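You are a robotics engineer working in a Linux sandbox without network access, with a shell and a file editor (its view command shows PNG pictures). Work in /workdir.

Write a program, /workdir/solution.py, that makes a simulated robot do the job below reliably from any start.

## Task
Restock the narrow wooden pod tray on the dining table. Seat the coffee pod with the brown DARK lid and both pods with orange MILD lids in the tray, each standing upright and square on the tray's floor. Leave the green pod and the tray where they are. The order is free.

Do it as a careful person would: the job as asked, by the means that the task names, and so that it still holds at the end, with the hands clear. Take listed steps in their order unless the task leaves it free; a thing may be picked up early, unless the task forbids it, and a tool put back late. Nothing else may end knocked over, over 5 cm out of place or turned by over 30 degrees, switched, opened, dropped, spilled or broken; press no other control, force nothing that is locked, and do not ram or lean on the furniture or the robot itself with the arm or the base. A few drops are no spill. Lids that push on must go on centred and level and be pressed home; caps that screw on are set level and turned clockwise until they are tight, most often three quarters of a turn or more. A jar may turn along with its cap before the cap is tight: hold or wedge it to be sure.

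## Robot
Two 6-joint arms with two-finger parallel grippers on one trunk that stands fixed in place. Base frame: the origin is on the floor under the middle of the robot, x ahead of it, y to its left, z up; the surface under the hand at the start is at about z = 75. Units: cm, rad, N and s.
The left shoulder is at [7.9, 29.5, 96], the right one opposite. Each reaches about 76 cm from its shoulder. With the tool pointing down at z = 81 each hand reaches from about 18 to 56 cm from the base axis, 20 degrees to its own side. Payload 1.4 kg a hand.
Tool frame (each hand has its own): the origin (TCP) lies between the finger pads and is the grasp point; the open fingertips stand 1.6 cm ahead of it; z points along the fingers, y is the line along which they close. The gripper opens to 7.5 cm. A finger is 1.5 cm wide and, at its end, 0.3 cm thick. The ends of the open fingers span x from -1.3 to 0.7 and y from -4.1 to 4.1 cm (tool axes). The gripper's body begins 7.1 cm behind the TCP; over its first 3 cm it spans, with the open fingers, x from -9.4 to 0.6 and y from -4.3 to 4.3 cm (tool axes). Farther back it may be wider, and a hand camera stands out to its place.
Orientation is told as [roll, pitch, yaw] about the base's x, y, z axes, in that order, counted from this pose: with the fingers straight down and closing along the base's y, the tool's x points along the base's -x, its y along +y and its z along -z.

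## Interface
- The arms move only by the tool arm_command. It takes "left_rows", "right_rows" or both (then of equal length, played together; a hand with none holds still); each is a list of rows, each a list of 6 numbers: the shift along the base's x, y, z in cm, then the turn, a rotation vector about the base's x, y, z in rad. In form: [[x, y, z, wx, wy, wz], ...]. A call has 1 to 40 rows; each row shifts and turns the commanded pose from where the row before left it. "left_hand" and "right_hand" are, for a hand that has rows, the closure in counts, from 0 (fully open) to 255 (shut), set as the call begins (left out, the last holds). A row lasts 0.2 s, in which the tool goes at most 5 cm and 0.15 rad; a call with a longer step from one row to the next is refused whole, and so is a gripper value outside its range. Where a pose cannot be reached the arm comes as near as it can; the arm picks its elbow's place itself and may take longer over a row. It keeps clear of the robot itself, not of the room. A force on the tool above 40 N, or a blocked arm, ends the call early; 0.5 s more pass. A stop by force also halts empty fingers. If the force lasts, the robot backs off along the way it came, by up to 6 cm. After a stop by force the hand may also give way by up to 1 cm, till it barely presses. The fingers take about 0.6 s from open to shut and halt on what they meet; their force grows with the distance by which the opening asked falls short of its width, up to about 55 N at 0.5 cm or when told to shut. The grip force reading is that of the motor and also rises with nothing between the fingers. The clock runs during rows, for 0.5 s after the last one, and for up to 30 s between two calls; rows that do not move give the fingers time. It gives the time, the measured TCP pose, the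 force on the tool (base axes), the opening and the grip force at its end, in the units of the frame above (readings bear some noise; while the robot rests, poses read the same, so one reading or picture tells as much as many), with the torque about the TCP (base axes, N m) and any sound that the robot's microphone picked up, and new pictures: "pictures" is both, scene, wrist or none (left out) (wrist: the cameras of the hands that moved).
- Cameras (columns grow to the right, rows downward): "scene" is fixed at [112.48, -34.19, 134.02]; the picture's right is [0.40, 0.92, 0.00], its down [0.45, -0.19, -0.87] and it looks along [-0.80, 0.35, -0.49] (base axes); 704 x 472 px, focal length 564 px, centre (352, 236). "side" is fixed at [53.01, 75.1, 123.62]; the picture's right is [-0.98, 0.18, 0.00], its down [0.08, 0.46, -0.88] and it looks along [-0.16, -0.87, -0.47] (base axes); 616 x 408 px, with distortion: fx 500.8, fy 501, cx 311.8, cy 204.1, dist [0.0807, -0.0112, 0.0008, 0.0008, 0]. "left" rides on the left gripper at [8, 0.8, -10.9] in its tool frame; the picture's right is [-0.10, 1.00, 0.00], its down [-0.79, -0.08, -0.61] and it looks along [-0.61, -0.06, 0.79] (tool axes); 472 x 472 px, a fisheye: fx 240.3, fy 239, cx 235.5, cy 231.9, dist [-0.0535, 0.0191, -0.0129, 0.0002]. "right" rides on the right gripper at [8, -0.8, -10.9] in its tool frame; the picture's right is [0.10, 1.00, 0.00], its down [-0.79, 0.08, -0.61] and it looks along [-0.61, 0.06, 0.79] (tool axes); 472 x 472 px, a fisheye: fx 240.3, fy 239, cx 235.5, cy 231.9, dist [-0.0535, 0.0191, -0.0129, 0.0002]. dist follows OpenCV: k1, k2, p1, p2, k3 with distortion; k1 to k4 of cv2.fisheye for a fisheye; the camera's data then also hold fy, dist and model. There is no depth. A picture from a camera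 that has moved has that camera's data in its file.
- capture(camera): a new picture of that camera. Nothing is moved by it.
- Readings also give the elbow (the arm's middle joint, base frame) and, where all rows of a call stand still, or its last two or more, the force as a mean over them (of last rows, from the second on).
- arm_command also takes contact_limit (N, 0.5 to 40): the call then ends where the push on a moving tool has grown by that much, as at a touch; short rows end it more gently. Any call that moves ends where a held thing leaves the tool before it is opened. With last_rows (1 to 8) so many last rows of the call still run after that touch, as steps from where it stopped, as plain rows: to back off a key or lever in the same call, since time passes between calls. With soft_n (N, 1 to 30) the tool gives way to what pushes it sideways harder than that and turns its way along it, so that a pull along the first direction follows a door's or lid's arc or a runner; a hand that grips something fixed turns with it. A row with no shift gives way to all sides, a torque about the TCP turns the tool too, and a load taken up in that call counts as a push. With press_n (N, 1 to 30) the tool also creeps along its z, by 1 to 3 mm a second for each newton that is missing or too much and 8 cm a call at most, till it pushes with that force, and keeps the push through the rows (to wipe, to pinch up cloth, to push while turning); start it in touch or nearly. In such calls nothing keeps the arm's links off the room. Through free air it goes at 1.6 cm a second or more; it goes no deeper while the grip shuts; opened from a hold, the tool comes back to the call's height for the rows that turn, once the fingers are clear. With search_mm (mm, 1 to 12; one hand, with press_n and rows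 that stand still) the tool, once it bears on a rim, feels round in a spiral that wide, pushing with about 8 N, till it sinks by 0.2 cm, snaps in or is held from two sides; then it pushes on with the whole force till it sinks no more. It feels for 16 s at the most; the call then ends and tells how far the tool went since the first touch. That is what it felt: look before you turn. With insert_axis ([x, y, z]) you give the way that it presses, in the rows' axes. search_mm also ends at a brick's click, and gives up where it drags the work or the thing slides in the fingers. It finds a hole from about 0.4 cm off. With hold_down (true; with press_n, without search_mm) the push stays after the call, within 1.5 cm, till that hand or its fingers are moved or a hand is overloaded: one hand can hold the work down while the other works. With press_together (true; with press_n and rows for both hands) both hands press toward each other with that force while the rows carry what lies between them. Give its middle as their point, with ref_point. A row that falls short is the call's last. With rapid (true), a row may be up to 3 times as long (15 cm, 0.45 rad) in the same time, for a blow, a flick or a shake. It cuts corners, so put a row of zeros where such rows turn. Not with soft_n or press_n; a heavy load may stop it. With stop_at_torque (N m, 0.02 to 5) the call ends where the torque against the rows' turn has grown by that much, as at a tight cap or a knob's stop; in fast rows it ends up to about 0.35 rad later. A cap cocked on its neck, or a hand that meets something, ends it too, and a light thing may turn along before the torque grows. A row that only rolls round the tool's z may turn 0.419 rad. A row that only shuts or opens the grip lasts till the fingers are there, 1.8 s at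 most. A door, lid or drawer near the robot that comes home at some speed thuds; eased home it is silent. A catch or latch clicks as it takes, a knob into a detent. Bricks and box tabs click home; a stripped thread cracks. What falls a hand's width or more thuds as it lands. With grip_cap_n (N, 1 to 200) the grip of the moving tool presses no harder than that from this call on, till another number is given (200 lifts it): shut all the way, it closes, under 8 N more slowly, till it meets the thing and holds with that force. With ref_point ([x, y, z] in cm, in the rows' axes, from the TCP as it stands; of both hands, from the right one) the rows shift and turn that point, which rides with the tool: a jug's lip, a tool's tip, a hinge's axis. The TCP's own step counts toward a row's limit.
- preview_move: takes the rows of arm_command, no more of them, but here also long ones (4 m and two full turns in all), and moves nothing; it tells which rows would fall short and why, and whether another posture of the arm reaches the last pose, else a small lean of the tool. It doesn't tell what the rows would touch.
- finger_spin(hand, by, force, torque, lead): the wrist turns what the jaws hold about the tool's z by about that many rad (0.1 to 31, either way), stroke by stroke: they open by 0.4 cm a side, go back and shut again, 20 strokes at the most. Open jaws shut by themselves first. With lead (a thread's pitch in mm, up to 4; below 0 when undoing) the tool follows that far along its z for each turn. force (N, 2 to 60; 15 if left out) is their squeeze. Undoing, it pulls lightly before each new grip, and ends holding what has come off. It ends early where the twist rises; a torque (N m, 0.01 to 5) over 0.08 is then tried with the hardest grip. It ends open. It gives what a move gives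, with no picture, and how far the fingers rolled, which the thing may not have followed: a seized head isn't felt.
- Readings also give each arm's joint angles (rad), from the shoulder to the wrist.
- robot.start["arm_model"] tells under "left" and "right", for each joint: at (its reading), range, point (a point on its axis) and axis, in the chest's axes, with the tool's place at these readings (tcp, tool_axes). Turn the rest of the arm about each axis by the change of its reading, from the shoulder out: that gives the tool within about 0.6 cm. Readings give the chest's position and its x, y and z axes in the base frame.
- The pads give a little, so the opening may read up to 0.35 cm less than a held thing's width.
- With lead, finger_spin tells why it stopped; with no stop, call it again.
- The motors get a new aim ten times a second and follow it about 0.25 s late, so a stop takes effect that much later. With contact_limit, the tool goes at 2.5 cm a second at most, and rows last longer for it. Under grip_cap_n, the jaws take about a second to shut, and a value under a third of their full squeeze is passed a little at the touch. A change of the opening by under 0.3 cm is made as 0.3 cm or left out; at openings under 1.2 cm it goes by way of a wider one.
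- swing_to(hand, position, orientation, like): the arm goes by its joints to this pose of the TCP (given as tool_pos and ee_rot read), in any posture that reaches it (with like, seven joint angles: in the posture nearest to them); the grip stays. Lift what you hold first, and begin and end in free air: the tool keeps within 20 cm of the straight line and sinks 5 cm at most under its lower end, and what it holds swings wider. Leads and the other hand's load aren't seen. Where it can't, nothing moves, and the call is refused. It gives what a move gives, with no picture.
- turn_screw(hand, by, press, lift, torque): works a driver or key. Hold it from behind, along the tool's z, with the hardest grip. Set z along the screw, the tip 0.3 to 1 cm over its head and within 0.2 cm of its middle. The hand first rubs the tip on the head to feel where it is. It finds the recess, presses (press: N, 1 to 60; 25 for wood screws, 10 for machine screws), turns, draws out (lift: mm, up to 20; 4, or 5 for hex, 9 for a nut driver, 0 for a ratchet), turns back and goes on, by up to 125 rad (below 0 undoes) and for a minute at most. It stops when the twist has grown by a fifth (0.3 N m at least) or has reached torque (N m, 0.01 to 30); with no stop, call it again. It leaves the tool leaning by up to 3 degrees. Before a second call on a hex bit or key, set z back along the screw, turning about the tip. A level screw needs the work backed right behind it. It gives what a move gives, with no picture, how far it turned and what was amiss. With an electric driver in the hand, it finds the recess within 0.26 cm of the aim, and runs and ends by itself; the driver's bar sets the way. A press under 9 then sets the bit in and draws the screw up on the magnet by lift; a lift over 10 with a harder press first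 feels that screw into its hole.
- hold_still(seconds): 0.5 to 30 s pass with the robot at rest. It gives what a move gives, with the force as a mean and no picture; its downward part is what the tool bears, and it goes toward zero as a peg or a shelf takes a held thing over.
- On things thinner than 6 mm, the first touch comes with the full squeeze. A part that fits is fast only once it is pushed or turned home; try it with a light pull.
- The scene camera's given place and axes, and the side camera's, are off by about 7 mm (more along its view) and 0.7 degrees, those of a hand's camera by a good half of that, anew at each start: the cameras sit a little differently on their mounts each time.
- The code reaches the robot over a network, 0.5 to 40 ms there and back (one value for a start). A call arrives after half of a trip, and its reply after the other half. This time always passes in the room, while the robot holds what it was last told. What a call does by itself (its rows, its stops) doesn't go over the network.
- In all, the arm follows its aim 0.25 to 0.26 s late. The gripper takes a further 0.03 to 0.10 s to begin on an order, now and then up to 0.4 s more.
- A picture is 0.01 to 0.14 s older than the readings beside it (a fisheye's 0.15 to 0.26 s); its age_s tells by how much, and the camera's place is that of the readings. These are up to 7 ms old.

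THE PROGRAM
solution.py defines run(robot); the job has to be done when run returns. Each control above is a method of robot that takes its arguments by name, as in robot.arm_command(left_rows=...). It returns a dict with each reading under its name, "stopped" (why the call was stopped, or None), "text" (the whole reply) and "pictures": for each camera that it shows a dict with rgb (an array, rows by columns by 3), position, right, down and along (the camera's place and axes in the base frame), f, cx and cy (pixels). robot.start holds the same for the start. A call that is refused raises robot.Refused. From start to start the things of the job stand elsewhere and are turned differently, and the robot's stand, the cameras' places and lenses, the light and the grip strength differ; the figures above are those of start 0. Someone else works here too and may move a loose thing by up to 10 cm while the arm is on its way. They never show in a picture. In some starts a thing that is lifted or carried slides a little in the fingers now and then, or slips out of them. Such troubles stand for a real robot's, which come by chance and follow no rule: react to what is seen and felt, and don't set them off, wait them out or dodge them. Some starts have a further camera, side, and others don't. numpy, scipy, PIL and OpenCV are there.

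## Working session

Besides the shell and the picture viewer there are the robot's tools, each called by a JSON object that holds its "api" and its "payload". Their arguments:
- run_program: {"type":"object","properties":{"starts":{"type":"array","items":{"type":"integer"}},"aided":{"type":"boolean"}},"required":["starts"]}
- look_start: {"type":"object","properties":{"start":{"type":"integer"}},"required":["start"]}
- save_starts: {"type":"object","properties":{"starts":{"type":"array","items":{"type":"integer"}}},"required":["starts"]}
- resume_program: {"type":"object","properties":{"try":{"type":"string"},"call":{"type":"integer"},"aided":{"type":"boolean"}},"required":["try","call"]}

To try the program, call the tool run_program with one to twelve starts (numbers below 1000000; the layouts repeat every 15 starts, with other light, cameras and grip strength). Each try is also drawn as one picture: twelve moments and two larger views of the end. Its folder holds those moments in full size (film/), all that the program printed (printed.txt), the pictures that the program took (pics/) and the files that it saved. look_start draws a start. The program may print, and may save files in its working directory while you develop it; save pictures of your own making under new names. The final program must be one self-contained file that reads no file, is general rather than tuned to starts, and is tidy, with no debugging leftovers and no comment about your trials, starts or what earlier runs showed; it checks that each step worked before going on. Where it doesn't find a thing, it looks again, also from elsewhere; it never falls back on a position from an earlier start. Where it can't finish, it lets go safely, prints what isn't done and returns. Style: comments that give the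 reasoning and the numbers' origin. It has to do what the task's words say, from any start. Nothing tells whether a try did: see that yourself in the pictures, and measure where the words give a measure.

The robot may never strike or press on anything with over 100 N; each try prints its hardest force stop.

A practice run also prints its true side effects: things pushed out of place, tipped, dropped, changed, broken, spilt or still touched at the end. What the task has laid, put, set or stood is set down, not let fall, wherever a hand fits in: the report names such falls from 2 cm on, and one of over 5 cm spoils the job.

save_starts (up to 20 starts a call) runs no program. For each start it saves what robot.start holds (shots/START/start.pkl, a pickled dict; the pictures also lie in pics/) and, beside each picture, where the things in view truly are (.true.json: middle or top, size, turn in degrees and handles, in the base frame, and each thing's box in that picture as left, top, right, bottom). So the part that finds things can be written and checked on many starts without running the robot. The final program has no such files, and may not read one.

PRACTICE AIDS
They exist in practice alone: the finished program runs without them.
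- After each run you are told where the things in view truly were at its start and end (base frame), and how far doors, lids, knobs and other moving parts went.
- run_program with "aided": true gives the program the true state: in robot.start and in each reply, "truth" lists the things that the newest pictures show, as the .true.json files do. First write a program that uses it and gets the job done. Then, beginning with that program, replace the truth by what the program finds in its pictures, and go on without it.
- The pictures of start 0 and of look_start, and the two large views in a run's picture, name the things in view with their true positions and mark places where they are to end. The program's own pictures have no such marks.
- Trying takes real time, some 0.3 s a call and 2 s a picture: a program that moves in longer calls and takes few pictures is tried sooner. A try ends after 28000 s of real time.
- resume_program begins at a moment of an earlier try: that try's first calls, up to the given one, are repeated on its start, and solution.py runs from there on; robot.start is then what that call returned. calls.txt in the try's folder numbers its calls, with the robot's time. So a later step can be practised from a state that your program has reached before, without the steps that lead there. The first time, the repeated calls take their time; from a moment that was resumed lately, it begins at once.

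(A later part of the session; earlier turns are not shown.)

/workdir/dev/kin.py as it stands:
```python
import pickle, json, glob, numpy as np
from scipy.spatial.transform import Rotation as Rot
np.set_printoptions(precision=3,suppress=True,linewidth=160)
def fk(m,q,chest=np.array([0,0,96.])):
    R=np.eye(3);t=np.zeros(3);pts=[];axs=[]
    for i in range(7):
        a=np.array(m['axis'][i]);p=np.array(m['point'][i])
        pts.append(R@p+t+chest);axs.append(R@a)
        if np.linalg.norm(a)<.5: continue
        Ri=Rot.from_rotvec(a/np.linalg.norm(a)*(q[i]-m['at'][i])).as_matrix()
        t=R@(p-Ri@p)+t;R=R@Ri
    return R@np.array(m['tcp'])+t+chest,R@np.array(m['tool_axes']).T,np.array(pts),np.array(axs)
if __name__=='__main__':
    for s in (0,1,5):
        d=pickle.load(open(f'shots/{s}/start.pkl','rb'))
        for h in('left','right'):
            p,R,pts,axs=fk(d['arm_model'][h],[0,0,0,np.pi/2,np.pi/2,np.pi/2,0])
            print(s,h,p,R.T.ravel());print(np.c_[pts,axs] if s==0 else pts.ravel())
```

View /workdir/dev/m0.png

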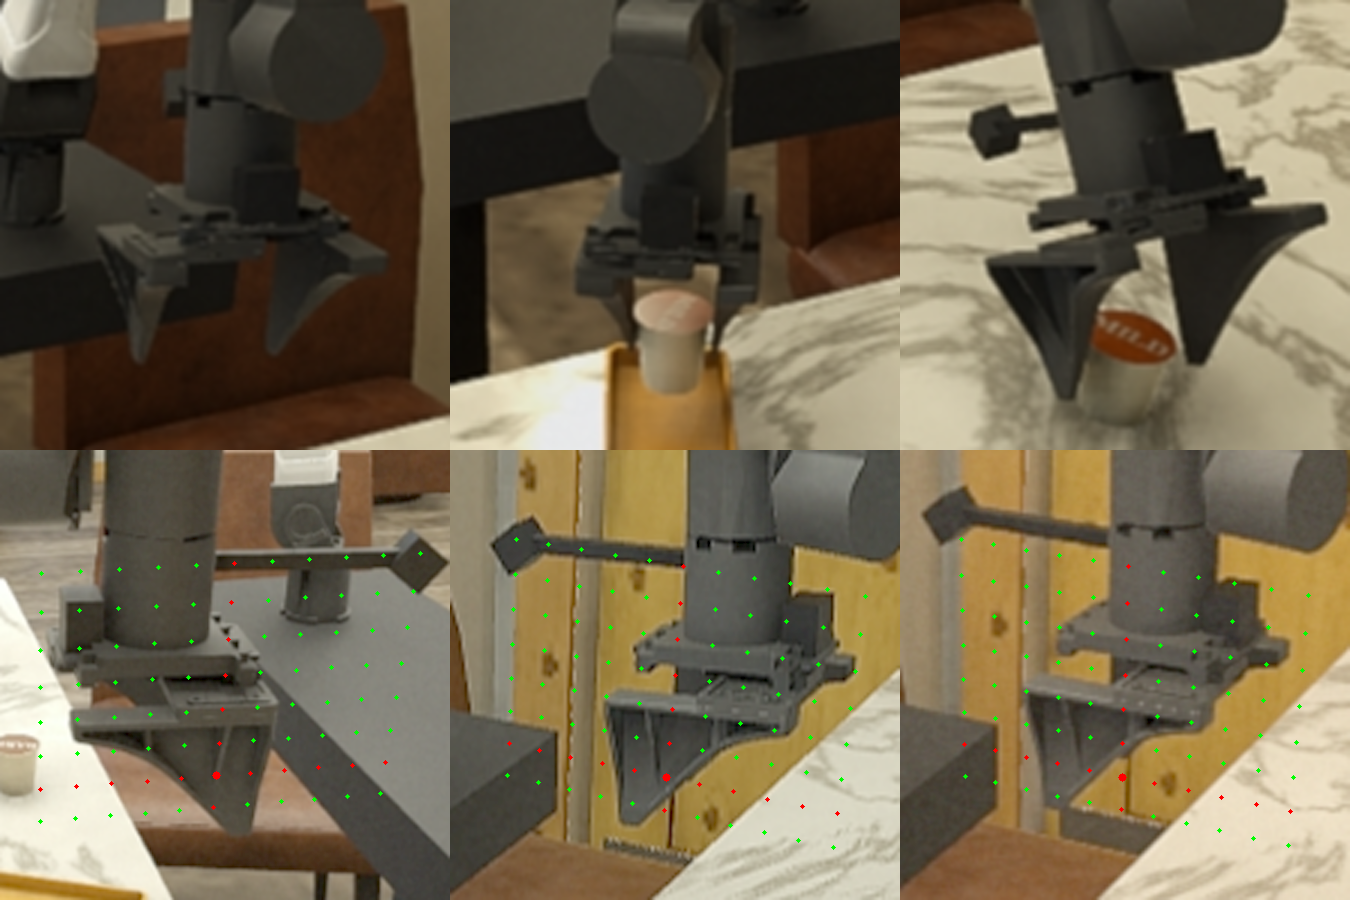

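```bash
cd /workdir; cat > dev/aided1.py <<'E'
import itertools, pickle
import numpy as np
from scipy.spatial.transform import Rotation
np.set_printoptions(precision=2,suppress=True,linewidth=160)
TABLE_Z=75.;POD_R=2.3;POD_H=4.6;TRAY=np.array([24,7.5,2.]);FLOOR=.5
DOWN=np.diag([-1.,1,-1]);UP=np.array([0,0,1.])
SIDE={'left':1,'right':-1}
DEPTH=.8
LOG=[]
def tool_axes(yaw,tilt):
    yaw,tilt=np.broadcast_arrays(yaw,tilt)
    return Rotation.from_euler('ZY',np.stack([yaw,-tilt],-1)).as_matrix()@DOWN
def joint_margin(hand,p,R):
    P=p-16.63*R[...,2]-4.4*R[...,0]-[6,30*SIDE[hand],96]
    swing=np.arctan2(P[...,1],P[...,0])
    M=Rotation.from_rotvec(-swing[...,None]*UP).as_matrix()@R@DOWN
    pitch=np.arctan2(M[...,0,2],M[...,2,2]);lean=np.arcsin(np.clip(M[...,1,2],-1,1));roll=np.arctan2(M[...,1,0],M[...,1,1])
    r=np.hypot(P[...,0],P[...,1])-2+7.4*np.sin(pitch);z=P[...,2]+7.4*np.cos(pitch)
    span=np.hypot(r,z);a,b=26.4,25.22
    rise=np.arctan2(z,r)+np.arccos(np.clip((a*a+span**2-b*b)/(2*a*span),-1,1))
    bend=np.pi-np.arccos(np.clip((a*a+b*b-span**2)/(2*a*b),-1,1))
    q2=np.pi/2-rise;q4=bend+.24;q5=pitch+np.pi-q2-q4
    return np.min([(a+b-span)/10,q2+1.53,3.05-q4,1.53-abs(q5),1.53-abs(lean),2.05-abs(roll)],0)
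def hand_points(width):
    pts=[]
    for z in np.arange(1.6,-7.2,-.87):
        back=np.interp(-z,[-1.6,1,3,5,5.7],[-1.1,-2.3,-3.8,-6,-8.5]);thick=np.interp(-z,[-1.6,5.7],[.35,2.3])
        for x in np.linspace(back,.7,int(2+(.7-back)/1.3)):
            pts+=[(x,s*(width/2+t),z,0) for s in(1,-1) for t in(0,thick)]
    pts+=[(x,y,z,0) for x in(-9.4,-4.4,.6) for y in(-4.3,-2,0,2,4.3) for z in(-7.1,-10.1)]
    pts+=[(x,0,-11.7,1.) for x in (0,2,4,6)]+[(8.7,0,-11.8,2.3),(-4.4,0,-12,3.),(-8.5,0,-16.6,4.)]
    return np.array(pts)
OPEN_PTS=hand_points(7.5);HELD_PTS=hand_points(5.8)
def box_gap(q,half):
    d=np.abs(q)-half
    return np.linalg.norm(np.maximum(d,0),axis=-1)+np.minimum(d.max(-1),0)
def pod_gap(P,c):
    q=P-c
    return box_gap(np.stack([np.hypot(q[...,0],q[...,1]),q[...,2]],-1),[POD_R,POD_H/2])
def yawm(a): return Rotation.from_rotvec([0,0,a]).as_matrix()
def clearance(pts,p,R,pods,tray,placing):
    P=p+np.einsum('nij,kj->nki',R,pts[:,:3]);rad=pts[:,3]
    slack=np.where(pts[:,2]<-8,1.,0)
    g=[P[...,2]-TABLE_Z-rad+1,box_gap(P-[5,0,81.5],[10.5,44,4])-rad-.5]
    t=box_gap((P-tray[0])@yawm(tray[1]),TRAY/2)-rad-slack
    g.append(np.where(pts[:,2]>-3,9,t) if placing else t+.5)
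    g+=[pod_gap(P,c)-rad-slack for c in pods]
    return np.min(g,0).min(-1)
YAWS=np.radians(np.arange(-150,151,7.5));TILTS=np.radians(np.arange(0,56,5.))
def options(hand,centre,pods,tray,placing):
    Y,T=[a.ravel() for a in np.meshgrid(YAWS,TILTS)]
    R=tool_axes(Y,T);p=centre+UP*(POD_H/2-DEPTH)
    m=np.minimum(joint_margin(hand,p,R),joint_margin(hand,p+7*UP,R)+.03)
    cost=np.full(len(Y),np.inf);ok=m>.04
    if ok.any():
        c=clearance(HELD_PTS if placing else OPEN_PTS,p,R[ok],pods,tray,placing)
        rad=np.arctan2(p[1]-30*SIDE[hand],p[0]-6)
        cost[ok]=np.where(c>0.,np.maximum(2.5-c,0)**2+15*np.maximum(.25-m[ok],0)+.6*(Y[ok]-rad)**2+1.5*(T[ok]-.2)**2,np.inf)
    cost=cost.reshape(len(TILTS),-1)
    return cost.min(1),YAWS[cost.argmin(1)]
def plan(todo,fixed,tray,slots):
    best=(np.inf,None);memo={}
    def opt(hand,key,c,others,placing):
        near=tuple(tuple(o) for o in others if np.linalg.norm(o-c)<20)
        k=(hand,key,tuple(sorted(near)))
        if k not in memo: memo[k]=options(hand,c,[np.array(o) for o in near],tray,placing)
        return memo[k]
    for order in itertools.permutations(range(len(todo))):
        for ss in itertools.permutations(range(len(slots)),len(todo)):
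            total=0;steps=[]
            for n,(i,s) in enumerate(zip(order,ss)):
                others=fixed+[todo[j] for j in order[n+1:]]+[slots[j] for j in ss[:n]]
                cand=[]
                for hand in SIDE:
                    a,ya=opt(hand,('p',i),todo[i],others,False);b,yb=opt(hand,('s',s),slots[s],others,True)
                    k=np.argmin(a+b);cand.append((a[k]+b[k]+.01*np.linalg.norm(todo[i]-slots[s]),hand,i,s,TILTS[k],ya[k],yb[k]))
                steps.append(min(cand));total+=steps[-1][0]
            if total<best[0]: best=(total,steps)
    return best
class Hand:
    def __init__(s,robot,h):
        s.robot=robot;s.h=h;s.read(robot.start)
    def read(s,r):
        s.r=r;s.p=np.array(r[s.h+'_tool_pos']);s.R=Rotation.from_euler('xyz',r[s.h+'_ee_rot']).as_matrix()@DOWN;s.w=r[s.h+'_gripper_width']
    def go(s,p=None,R=None,step=3.,hold=1,grip=None,tag='',**kw):
        p=s.p if p is None else np.array(p,float);R=s.R if R is None else R
        w=Rotation.from_matrix(R@s.R.T).as_rotvec();d=p-s.p
        n=max(1,int(np.ceil(max(np.linalg.norm(d)/step,np.linalg.norm(w)/.12))))
        rows=[[float(v) for v in np.r_[d,w]/n]]*n+[[0.]*6]*hold
        if grip is not None: kw[s.h+'_hand']=grip
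        r=s.robot.arm_command(**{s.h+'_rows':rows},**kw);s.read(r)
        extra=[l for l in r['text'].split('\n') if not l.startswith(('left_','right_','chest','clock','left joints','right joints'))]
        print(tag,s.h[0],r['clock'],p,'err',s.p-p,np.degrees(Rotation.from_matrix(s.R@R.T).as_rotvec()),'F',r[s.h+'_force'],'w',s.w,r['stopped'] or '',extra or '')
        LOG.append((tag,s.h,{k:({c:{a:b for a,b in v[c].items() if a!='rgb'} for c in v} if k=='pictures' else v) for k,v in r.items()}))
        W.update(r)
        return r
class World:
    def __init__(s): s.pods=[];s.tray=None
    def update(s,r):
        if not r.get('pictures'): return
        for t in r['truth']:
            if 'centre' not in t: continue
            c=np.array(t['centre'])
            if t['name']=='pod tray':
                if s.tray is not None and np.linalg.norm(c-s.tray[0])>.3: print('   !!! tray moved',s.tray,c,t['yaw'])
                s.tray=(c,np.radians(t['yaw']));continue
        seen=[t for t in r['truth'] if 'coffee' in t['name']]
        for name in {t['name'] for t in seen}:
            new=[t for t in seen if t['name']==name];old=[p for p in s.pods if p['name']==name]
            cap=2 if 'mild' in name else 1
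            for t in sorted(new,key=lambda t:min([np.linalg.norm(p['c']-t['centre']) for p in old]+[99])):
                c=np.array(t['centre']);near=min(old,key=lambda p:np.linalg.norm(p['c']-c)) if old else None
                if near is None or (np.linalg.norm(near['c']-c)>1 and sum(p['name']==name for p in s.pods)<cap):
                    s.pods.append(dict(name=name,c=c,tilt=t['tilt'],held=False));continue
                old=[p for p in old if p is not near]
                if not near['held'] and np.linalg.norm(near['c']-c)>.4: print('   !!! moved',name,near['c'],c,t['tilt'])
                near['c']=c;near['tilt']=t['tilt']
W=World()
def in_tray(p):
    q=(p['c']-W.tray[0])@yawm(W.tray[1]);return abs(q[0])<10 and abs(q[1])<2 and p['tilt']<5
def park(h):
    h.go([h.p[0],h.p[1],max(h.p[2],92)],tag='raise')
    h.go([33,38*SIDE[h.h],98],tool_axes(-.3*SIDE[h.h],.2),step=4,pictures='both',tag='park')
def run(robot):
    W.__init__();LOG.clear()
    W.update(robot.start);LOG.append(('start','left',{k:({c:{a:b for a,b in v[c].items() if a!='rgb'} for c in v} if k=='pictures' else v) for k,v in robot.start.items()}))
    hands={h:Hand(robot,h) for h in SIDE}
    try: job(robot,hands)
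    finally: pickle.dump(LOG,open('log.pkl','wb'))
def job(robot,hands):
    for h in hands.values(): park(h)
    last=None
    for attempt in range(6):
        todo=[p for p in W.pods if 'decaf' not in p['name'] and not in_tray(p) and p['tilt']<10]
        if not todo: break
        fixed=[p['c'] for p in W.pods if not any(p is q for q in todo)]
        u=yawm(W.tray[1])[:,0]
        sl=[k for k in(-7.4,0,7.4) if all(np.linalg.norm((W.tray[0]+k*u-c)[:2])>5 for c in fixed)]
        slots=[W.tray[0]+k*u+UP*1.8 for k in sl]
        total,steps=plan([p['c'] for p in todo],fixed,W.tray,slots)
        if steps is None: print('NO PLAN');break
        print('PLAN',[(round(c,1),h,i,s,*np.degrees([t,a,b]).round().tolist()) for c,h,i,s,t,a,b in steps])
        _,hn,i,s,tilt,ya,yb=steps[0];h=hands[hn];pod=todo[i]
        if last is not None and last is not h: park(last)
        last=h
        g=lambda:pod['c']+UP*(POD_H/2-DEPTH)
        R=tool_axes(ya,tilt);c0=pod['c']
        h.go(g()+10*UP,R,step=4,pictures='both',tag='high')
        if np.linalg.norm(pod['c']-c0)>2: continue
        h.go(g()+4.5*UP,R,step=2,pictures='wrist',tag='near')
        if np.linalg.norm(pod['c']-c0)>2: h.go(h.p+8*UP,tag='up');continue
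        h.go(g()+1.5*UP,R,step=1.5,tag='in')
        h.go(g(),R,step=1,pictures='wrist',tag='at')
        pod['held']=True
        h.go(hold=4,grip=255,grip_cap_n=10,pictures='wrist',tag='grip')
        off=h.p-pod['c']
        rel=lambda:print('      in hand',h.R.T@(pod['c']-h.p),pod['tilt'],pod['c'])
        rel()
        R=tool_axes(yb,tilt)
        goal=lambda:W.tray[0]+sl[s]*yawm(W.tray[1])[:,0]+UP*1.8
        h.go(h.p+8*UP,step=2,pictures='wrist',tag='lift');rel()
        if h.w>3:
            h.go(np.r_[goal()[:2],h.p[2]],R,step=2.5,pictures='both',tag='over');rel()
        if h.w>3:
            h.go(h.p+goal()-pod['c']+3*UP,R,step=1.5,pictures='wrist',tag='low');rel()
        if h.w>3:
            h.go(h.p+goal()-pod['c']+1*UP,R,step=1,pictures='wrist',tag='lower');rel()
        if h.w>3:
            h.go(h.p+goal()-pod['c']-.5*UP,R,step=.4,pictures='wrist',tag='down');rel()
            h.go(hold=4,grip=58,pictures='wrist',tag='open');rel()
        else:
            print('   !!! lost');h.go(hold=4,grip=0,pictures='both',tag='lost');rel()
        h.go(h.p+11*UP,step=2,pictures='both',tag='up');rel()
        pod['held']=False
        h.go(hold=2,grip=0,tag='wide')
    park(last)
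    print('END',[(p['name'],p['c'],p['tilt'],in_tray(p)) for p in W.pods])
E
cp dev/aided1.py solution.py; cat > dev/tplan.py <<'E'
import sys,json,glob,time;sys.path.insert(0,'dev')
from aided1 import *
from kin import fk
d=pickle.load(open('shots/0/start.pkl','rb'))
for s in range(15):
    th={}
    for f in glob.glob(f'shots/{s}/pics/*.true.json')+glob.glob(f'shots/{s+15}/pics/*.true.json'):
        for t in json.load(open(f))['things']:
            if 'centre' in t: th[tuple(t['centre'])]=t
    tr=[(np.array(t['centre']),np.radians(t['yaw'])) for t in th.values() if 'tray' in t['name']][0]
    todo=[np.array(t['centre']) for t in th.values() if t['name'][:4] in('dark','mild')]
    fixed=[np.array(t['centre']) for t in th.values() if t['name'][:4] in('deca',)]
    slots=[tr[0]+k*yawm(tr[1])[:,0]+UP*1.8 for k in(-7.4,0,7.4)]
    t0=time.time();total,steps=plan(todo,fixed,tr,slots)
    print(s,round(time.time()-t0,1),steps and [(round(float(c),1),h[0],i,s,*np.degrees([t,a,b]).round().tolist()) for c,h,i,s,t,a,b in steps])
E
python3 dev/tplan.py
```

```text
0 1.2 [(0.2, 'r', 0, 1, 15.0, 22.0, 38.0), (0.6, 'l', 2, 2, 30.0, 0.0, -38.0), (0.2, 'l', 1, 0, 10.0, -15.0, -38.0)]
1 1.6 [(0.3, 'r', 0, 2, 10.0, 7.0, 30.0), (0.1, 'l', 1, 0, 10.0, -22.0, -30.0), (0.3, 'l', 2, 1, 20.0, -15.0, -53.0)]
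2 2.0 [(0.2, 'l', 1, 2, 20.0, -30.0, -45.0), (0.9, 'l', 2, 0, 40.0, -22.0, -30.0), (0.2, 'r', 0, 1, 15.0, 15.0, 30.0)]
3 1.8 [(0.3, 'r', 0, 0, 20.0, 22.0, 30.0), (0.1, 'l', 2, 1, 15.0, -30.0, -38.0), (0.2, 'l', 1, 2, 10.0, -7.0, -45.0)]
4 1.6 [(0.1, 'r', 0, 2, 10.0, 15.0, 30.0), (0.2, 'l', 1, 0, 10.0, -15.0, -38.0), (0.6, 'l', 2, 1, 30.0, -15.0, -45.0)]
5 0.6 [(1.6, 'l', 1, 0, 45.0, -45.0, -53.0), (1.5, 'l', 2, 2, 50.0, -22.0, -38.0), (0.4, 'r', 0, 1, 25.0, 0.0, 22.0)]
6 0.4 [(0.4, 'r', 1, 2, 25.0, 60.0, 30.0), (0.3, 'l', 2, 0, 20.0, 7.0, -22.0), (0.9, 'l', 0, 1, 25.0, -68.0, -60.0)]
7 0.6 [(0.5, 'l', 0, 0, 30.0, -45.0, -22.0), (0.3, 'l', 1, 2, 20.0, 7.0, -7.0), (0.8, 'l', 2, 1, 30.0, -15.0, -53.0)]
8 0.7 [(0.7, 'r', 0, 0, 35.0, 7.0, 22.0), (0.9, 'l', 2, 1, 40.0, -22.0, -38.0), (0.6, 'l', 1, 2, 30.0, -7.0, -38.0)]
9 0.3 [(0.4, 'r', 0, 0, 25.0, 7.0, 22.0), (0.9, 'l', 2, 2, 40.0, -22.0, -22.0), (1.2, 'r', 1, 1, 40.0, 38.0, 53.0)]
10 1.3 [(0.3, 'l', 1, 2, 20.0, -22.0, -45.0), (3.4, 'l', 2, 0, 55.0, -30.0, -45.0), (0.4, 'r', 0, 1, 10.0, 60.0, 22.0)]
11 2.0 [(0.4, 'l', 2, 1, 25.0, -22.0, -53.0), (0.4, 'r', 0, 0, 0.0, -7.0, 15.0), (0.1, 'r', 1, 2, 10.0, 38.0, 22.0)]
12 2.3 [(0.4, 'l', 2, 1, 20.0, -7.0, -45.0), (0.1, 'r', 0, 0, 10.0, 22.0, 38.0), (0.2, 'r', 1, 2, 20.0, 45.0, 30.0)]
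13 1.8 [(0.1, 'l', 1, 0, 10.0, -38.0, -45.0), (0.2, 'r', 0, 1, 10.0, 22.0, 38.0), (0.3, 'l', 2, 2, 20.0, -15.0, -30.0)]
14 0.7 [(0.3, 'l', 1, 0, 20.0, -22.0, -38.0), (0.7, 'l', 2, 2, 35.0, -7.0, -22.0), (0.6, 'r', 0, 1, 30.0, 0.0, 30.0)]
```

{"api": "run_program", "payload": {"starts": [1,2,3,4,5,6,7,8,9,10,11,12], "aided": true}}

```text
start 1: the program ran to its end; ended at 82 s after 47 calls; force stops 0; side effects: none; picture: runs/003_start1/film.png
truly, at the start (base frame, cm): dark coffee pod middle [35.0, -27.9, 77.3], turned 159.0 degrees; pod tray top [44.7, 2.8, 75.5], turned -83.0 degrees; mild coffee pod middle [35.3, 16.8, 77.3], turned 88.0 degrees; mild coffee pod middle [55.7, 13.4, 77.3], turned -61.0 degrees; decaf coffee pod middle [46.7, -18.0, 77.3], turned 90.0 degrees; pod tray middle [44.7, 2.8, 76.0], turned -83.0 degrees
truly, at the end (base frame, cm): dark coffee pod middle [45.8, -4.5, 77.8], turned -179.0 degrees; pod tray top [44.7, 2.8, 75.5], turned -83.0 degrees; mild coffee pod middle [43.8, 10.1, 77.8], turned 81.0 degrees; mild coffee pod middle [44.7, 2.7, 77.8], turned -98.0 degrees; decaf coffee pod middle [46.7, -18.0, 77.3], turned 90.0 degrees; pod tray middle [44.7, 2.8, 76.0], turned -83.0 degrees
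0 [43.8 10.1 77.8]
up l 54.9 [43.65  9.79 90.26] err [-0.45  0.24 -1.94] [0.64 1.35 0.1 ] F [0.3, 0.3, -1.3] w 5.78  
      in hand [ 1.06  0.36 10.48] 0 [43.8 10.1 77.8]
wide l 56.3 [43.2  10.03 88.32] err [-0.01 -0.03  0.02] [0. 0. 0.] F [1.0, 0.1, -2.3] w 7.49  
PLAN [(np.float64(0.3), 'left', 0, 0, 20.0, -15.0, -53.0)]
high l 57.9 [55.7 13.4 88.8] err [ 0.1  -0.43  1.41] [-1.01 -1.27 -0.54] F [-11.7, 5.1, -2.0] w 7.49  
near l 59.4 [55.7 13.4 83.3] err [ 0.24 -0.16  0.16] [-0.34 -0.44 -0.09] F [-0.2, -1.1, 0.8] w 7.49  
in l 60.7 [55.7 13.4 80.3] err [-0.01  0.05 -0.03] [0.41 0.07 0.01] F [0.9, -0.5, 2.2] w 7.49  
at l 61.8 [55.7 13.4 78.8] err [ 0.    0.07 -0.01] [ 0.23 -0.18  0.2 ] F [-0.9, -0.3, 1.0] w 7.49  
grip l 65.4 [55.7  13.47 78.79] err [-0.02  0.08 -0.33] [-0.03  0.3   0.08] F [1.8, -0.8, 2.1] w 4.37  
      in hand [0.21 0.1  1.16] 0 [55.9 13.6 77.3]
lift l 66.9 [55.68 13.55 86.46] err [-0.63  0.3  -1.57] [ 0.52  1.52 -0.08] F [-5.6, 2.1, -3.2] w 4.37  
      in hand [0.15 0.11 1.2 ] 1 [55.3 13.9 83.7]
over l 69.0 [44.7   2.8  84.89] err [0.47 0.2  0.32] [-0.22  0.1   0.63] F [-1.2, 0.3, -0.8] w 4.37  
      in hand [0.33 0.33 1.27] 1 [45.5  3.1 83.9]
low l 70.4 [44.37  2.7  82.11] err [ 0.19 -0.24  1.18] [-0.8  -0.74 -0.17] F [1.7, -1.4, 0.7] w 4.37  
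      in hand [0.38 0.35 1.24] 2 [44.9  2.6 82. ]
lower l 71.9 [44.36  2.66 80.09] err [-0.   -0.13  0.23] [-0.38 -0.16 -0.14] F [-0.9, 0.4, 1.4] w 4.37  
      in hand [0.36 0.38 1.17] 1 [44.7  2.7 79.1]
down l 73.6 [44.36  2.63 78.52] err [ 0.02 -0.19  0.47] [-0.19 -0.41 -0.25] F [-0.6, 0.5, 3.1] w 4.37  
      in hand [0.43 0.41 1.11] 0 [44.7  2.7 77.8]
open l 75.3 [44.38  2.44 78.99] err [-0.04  0.08 -0.17] [0.01 0.28 0.04] F [-2.2, 2.6, 1.8] w 5.78  
      in hand [0.28 0.4  0.98] 0 [44.7  2.7 77.8]
up l 77.2 [44.34  2.52 89.82] err [-0.28  0.36 -1.82] [1.14 1.34 0.04] F [-0.1, 0.5, -2.0] w 5.78  
      in hand [2.73 0.47 9.84] 0 [44.7  2.7 77.8]
wide l 78.6 [44.06  2.88 88.  ] err [ 0.09 -0.07  0.16] [-0.07 -0.19  0.04] F [1.6, -2.1, -1.3] w 7.49  
raise l 79.7 [44.15  2.81 92.  ] err [-0.05  0.08 -0.16] [ 0.09  0.07 -0.06] F [-0.2, 0.0, -2.2] w 7.49  
park l 82.4 [33. 38. 98.] err [-0.15 -0.25  0.39] [0.23 0.17 0.32] F [-0.7, -0.3, -2.7] w 7.49  
END [('decaf coffee pod', array([ 46.7, -18. ,  77.3]), 0, np.False_), ('dark coffee pod', array([45.8, -4.5, 77.8]), 0, True), ('mild coffee pod', array([43.8, 10.1, 77.8]), 0, True), ('mild coffee pod', array([44.7,  2.7, 77.8]), 0, True)]

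start 2: the program ran to its end; ended at 84 s after 47 calls; force stops 0; side effects: none; picture: runs/003_start2/film.png
truly, at the start (base frame, cm): dark coffee pod middle [46.1, -19.3, 77.3], turned -151.0 degrees; pod tray top [49.7, -5.0, 75.5], turned -171.0 degrees; mild coffee pod middle [44.8, 8.6, 77.3], turned -21.0 degrees; mild coffee pod middle [61.1, 8.1, 77.3], turned -127.0 degrees; pod tray middle [49.7, -5.0, 76.0], turned -171.0 degrees; decaf coffee pod middle [60.0, -23.6, 77.3], turned 90.0 degrees
truly, at the end (base frame, cm): dark coffee pod middle [49.7, -5.0, 77.8], turned -136.0 degrees; pod tray top [49.6, -5.1, 75.5], turned -172.0 degrees; mild coffee pod middle [42.3, -6.3, 77.8], turned -35.0 degrees; mild coffee pod middle [57.3, -4.3, 77.8], turned -133.0 degrees; decaf coffee pod middle [60.0, -23.6, 77.3], turned 90.0 degrees; pod tray middle [49.6, -5.1, 76.0], turned -172.0 degrees
8  0.06  0.06] [ 0.14  0.25 -0.  ] F [-3.0, 2.8, -1.0] w 7.49  
PLAN [(np.float64(0.2), 'right', 0, 0, 15.0, 15.0, 30.0)]
raise l 55.1 [56.33 -5.38 92.  ] err [-0.03  0.03  1.01] [-0.78 -1.01 -0.03] F [-6.9, 6.0, -1.5] w 7.49  
park l 58.4 [33. 38. 98.] err [-0.02 -0.08 -0.9 ] [0.38 0.66 0.09] F [4.0, 0.9, 1.6] w 7.49  
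high r 60.5 [ 46.1 -19.3  88.8] err [-0.25  0.04  0.24] [ 0.53 -0.28  0.42] F [-3.8, -1.1, -1.1] w 7.49  
near r 61.8 [ 46.1 -19.3  83.3] err [0.69 0.21 0.58] [ 0.07 -1.12  0.06] F [0.3, 0.2, 0.8] w 7.49  
in r 63.2 [ 46.1 -19.3  80.3] err [-0.02 -0.03  0.05] [-0.16  0.18 -0.02] F [1.3, 0.1, 2.1] w 7.49  
at r 64.3 [ 46.1 -19.3  78.8] err [ 0.06 -0.08 -0.02] [-0.16  0.18 -0.13] F [0.4, 0.1, 2.0] w 7.49  
grip r 67.8 [ 46.16 -19.38  78.78] err [-0.08 -0.02 -0.15] [0. 0. 0.] F [-0.6, -0.2, 1.6] w 4.42  
      in hand [0.27 0.19 1.3 ] 0 [ 46.1 -19.2  77.3]
lift r 69.3 [ 46.08 -19.4   86.63] err [-0.41 -0.04 -1.17] [-0.35  1.33  0.11] F [5.4, 0.9, -2.3] w 4.42  
      in hand [0.37 0.16 1.41] 2 [ 45.6 -19.3  84. ]
over r 71.2 [49.6  -5.1  85.46] err [0.3  0.03 1.04] [ 0.83 -1.12 -0.56] F [-6.7, -3.7, -1.1] w 4.42  
      in hand [0.14 0.27 1.42] 1 [50.  -4.7 85.1]
low r 72.6 [49.5  -5.47 82.2 ] err [0.15 0.06 0.36] [ 0.17 -0.51 -0.12] F [0.0, 0.3, 1.2] w 4.42  
      in hand [0.15 0.33 1.47] 1 [49.7 -5.  81.1]
lower r 73.9 [49.55 -5.51 80.26] err [-0.07  0.04 -0.06] [-0.2   0.34  0.31] F [-3.1, -0.7, 0.7] w 4.42  
      in hand [0.18 0.31 1.5 ] 0 [49.5 -5.1 78.7]
down r 75.4 [49.58 -5.47 78.8 ] err [0.1  0.08 0.43] [ 0.05 -0.31  0.28] F [-0.2, 0.6, 3.2] w 4.39  
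      in hand [0.17 0.33 1.44] 0 [49.7 -5.  77.8]
open r 77.2 [49.68 -5.39 79.23] err [ 0.01  0.   -0.02] [0. 0. 0.] F [1.3, 0.7, 2.5] w 5.81  
      in hand [0.17 0.33 1.41] 0 [49.7 -5.  77.8]
up r 79.1 [49.69 -5.39 90.21] err [-0.39 -0.27 -2.16] [-0.96  1.76  0.01] F [0.0, 0.6, -1.9] w 5.81  
      in hand [ 1.7   0.38 10.13] 0 [49.7 -5.  77.8]
wide r 80.4 [49.3  -5.66 88.05] err [ 0.04 -0.04  0.08] [ 0.11 -0.07 -0.1 ] F [1.1, 0.4, -2.1] w 7.49  
raise r 81.5 [49.34 -5.7  92.  ] err [0.26 0.25 1.34] [ 0.74 -1.49  0.09] F [-4.5, -3.7, -2.1] w 7.49  
park r 84.2 [ 33. -38.  98.] err [ 0.14  0.3  -0.23] [-0.63  0.71 -0.42] F [2.9, 0.3, 1.1] w 7.49  
END [('mild coffee pod', array([42.3, -6.3, 77.8]), 0, True), ('mild coffee pod', array([57.3, -4.3, 77.8]), 0, True), ('dark coffee pod', array([49.7, -5. , 77.8]), 0, True), ('decaf coffee pod', array([ 60. , -23.6,  77.3]), 0, np.False_)]

start 3: the program ran to its end; ended at 83 s after 47 calls; force stops 0; side effects: none; picture: runs/003_start3/film.png
truly, at the start (base frame, cm): dark coffee pod middle [32.2, -23.2, 77.3], turned -86.0 degrees; pod tray top [44.1, -2.2, 75.5], turned 157.0 degrees; mild coffee pod middle [42.3, 23.0, 77.3], turned 14.0 degrees; mild coffee pod middle [44.3, 9.7, 77.3], turned -85.0 degrees; decaf coffee pod middle [45.1, -18.0, 77.3], turned 90.0 degrees; pod tray middle [44.1, -2.2, 76.0], turned 157.0 degrees
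truly, at the end (base frame, cm): dark coffee pod middle [51.2, -4.9, 77.8], turned -79.0 degrees; pod tray top [44.1, -2.2, 75.5], turned 157.0 degrees; mild coffee pod middle [37.5, 0.5, 77.8], turned -23.0 degrees; mild coffee pod middle [44.3, -2.2, 77.8], turned -90.0 degrees; decaf coffee pod middle [45.1, -18.0, 77.3], turned 90.0 degrees; pod tray middle [44.1, -2.2, 76.0], turned 157.0 degrees
9.99] err [-0.32  0.33 -1.53] [ 1.26  1.25 -0.11] F [0.3, -0.3, -2.6] w 5.79  
      in hand [ 1.07  0.09 10.62] 0 [37.5  0.5 77.8]
wide l 57.6 [37.02  0.86 88.46] err [ 0.06 -0.02  0.1 ] [-0.12  0.04  0.1 ] F [-0.5, 0.8, -1.6] w 7.49  
PLAN [(np.float64(0.1), 'left', 0, 0, 15.0, -30.0, -38.0)]
high l 59.0 [44.3  9.7 88.8] err [-0.04 -0.15  0.25] [0.15 0.03 0.06] F [6.5, -2.7, 0.4] w 7.49  
near l 60.4 [44.3  9.7 83.3] err [ 0.05 -0.16  0.98] [-0.49 -1.18  0.08] F [0.3, -0.3, 2.0] w 7.49  
in l 61.7 [44.3  9.7 80.3] err [ 0.05 -0.09  0.04] [-0.34 -0.48  0.19] F [0.3, -0.3, 2.3] w 7.49  
at l 62.8 [44.3  9.7 78.8] err [-0.12  0.11 -0.13] [ 0.37  0.63 -0.08] F [-1.1, 0.6, 1.9] w 7.49  
grip l 66.5 [44.18  9.81 78.67] err [ 0.12 -0.02 -0.11] [-0.27 -0.24 -0.03] F [-0.8, -0.1, 1.2] w 4.41  
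      in hand [ 0.23 -0.16  1.24] 0 [44.3  9.6 77.3]
lift l 68.0 [44.3   9.79 86.56] err [-0.3   0.26 -1.19] [ 0.7   1.32 -0.01] F [3.9, -2.4, -3.4] w 4.41  
      in hand [ 0.27 -0.26  1.34] 2 [43.9  9.8 84. ]
over l 69.8 [44.1  -2.2  85.37] err [ 0.06 -0.23  1.2 ] [-1.08 -1.13 -0.25] F [-5.7, 5.2, -1.1] w 4.37  
      in hand [ 0.28 -0.17  1.14] 3 [44.1 -2.6 85.4]
low l 71.3 [44.16 -2.03 81.97] err [ 0.12 -0.25  0.3 ] [-0.24 -0.04 -0.13] F [-1.0, -0.1, 1.3] w 4.37  
      in hand [ 0.31 -0.28  1.13] 2 [44.1 -2.5 81.1]
lower l 72.6 [44.28 -1.98 79.97] err [-0.01 -0.08  0.03] [ 0.21 -0.18  0.05] F [0.3, -0.2, 1.3] w 4.37  
      in hand [ 0.3  -0.3   1.16] 2 [44.1 -2.3 78.8]
down l 74.1 [44.27 -1.96 78.5 ] err [ 0.27 -0.04  0.43] [-0.1  -0.59  0.28] F [1.0, -0.8, 3.1] w 4.37  
      in hand [ 0.37 -0.31  1.07] 0 [44.3 -2.2 77.8]
open l 75.8 [44.54 -2.   78.93] err [ 0.03  0.06 -0.12] [-0.13  0.1   0.18] F [1.7, -0.1, 2.1] w 5.78  
      in hand [ 0.33 -0.37  0.96] 0 [44.3 -2.2 77.8]
up l 77.8 [44.57 -1.94 89.81] err [-0.45  0.47 -2.  ] [ 1.44  1.71 -0.09] F [0.1, 0.0, -1.8] w 5.78  
      in hand [ 1.73 -0.51  9.87] 0 [44.3 -2.2 77.8]
wide l 79.1 [44.12 -1.47 87.81] err [-0.02 -0.05  0.02] [ 0.   -0.   -0.11] F [-0.9, 0.4, -2.6] w 7.47  
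raise l 80.2 [44.1  -1.52 92.  ] err [ 0.28 -0.17  1.55] [-1.42 -1.59  0.07] F [-4.8, 4.0, -1.5] w 7.47  
park l 83.1 [33. 38. 98.] err [-0.09  0.23 -1.13] [0.75 1.69 0.21] F [0.3, -1.1, -2.0] w 7.47  
END [('mild coffee pod', array([37.5,  0.5, 77.8]), 0, True), ('mild coffee pod', array([44.3, -2.2, 77.8]), 0, True), ('dark coffee pod', array([51.2, -4.9, 77.8]), 0, True), ('decaf coffee pod', array([ 45.1, -18. ,  77.3]), 0, np.False_)]

start 4: the program ran to its end; ended at 89 s after 49 calls; force stops 0; side effects: none; picture: runs/003_start4/film.png
truly, at the start (base frame, cm): dark coffee pod middle [42.5, -18.0, 77.3], turned 16.0 degrees; pod tray top [40.3, -0.2, 75.5], turned -47.0 degrees; mild coffee pod middle [41.0, 21.7, 77.3], turned -178.0 degrees; mild coffee pod middle [61.6, 15.4, 77.3], turned -149.0 degrees; pod tray middle [40.3, -0.2, 76.0], turned -47.0 degrees; decaf coffee pod middle [55.0, -21.8, 77.3], turned 90.0 degrees
truly, at the end (base frame, cm): dark coffee pod middle [45.3, -5.4, 77.8], turned 31.0 degrees; pod tray top [40.3, -0.2, 75.5], turned -47.0 degrees; mild coffee pod middle [35.4, 5.3, 77.8], turned 160.0 degrees; mild coffee pod middle [40.7, -0.3, 77.8], turned -179.0 degrees; decaf coffee pod middle [55.0, -21.8, 77.3], turned 90.0 degrees; pod tray middle [40.3, -0.2, 76.0], turned -47.0 degrees
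[0.15 0.11 0.19] [ 0.36 -0.39 -0.27] F [4.5, 2.0, -0.8] w 7.5  
PLAN [(np.float64(0.6), 'left', 0, 0, 30.0, -15.0, -45.0)]
raise r 57.9 [44.72 -5.47 92.  ] err [0.05 0.09 0.54] [ 0.46 -0.8   0.11] F [-4.6, -3.0, -1.7] w 7.5  
park r 60.4 [ 33. -38.  98.] err [ 0.42 -0.22  0.11] [-0.52 -0.04 -0.79] F [2.5, -0.2, 0.8] w 7.5  
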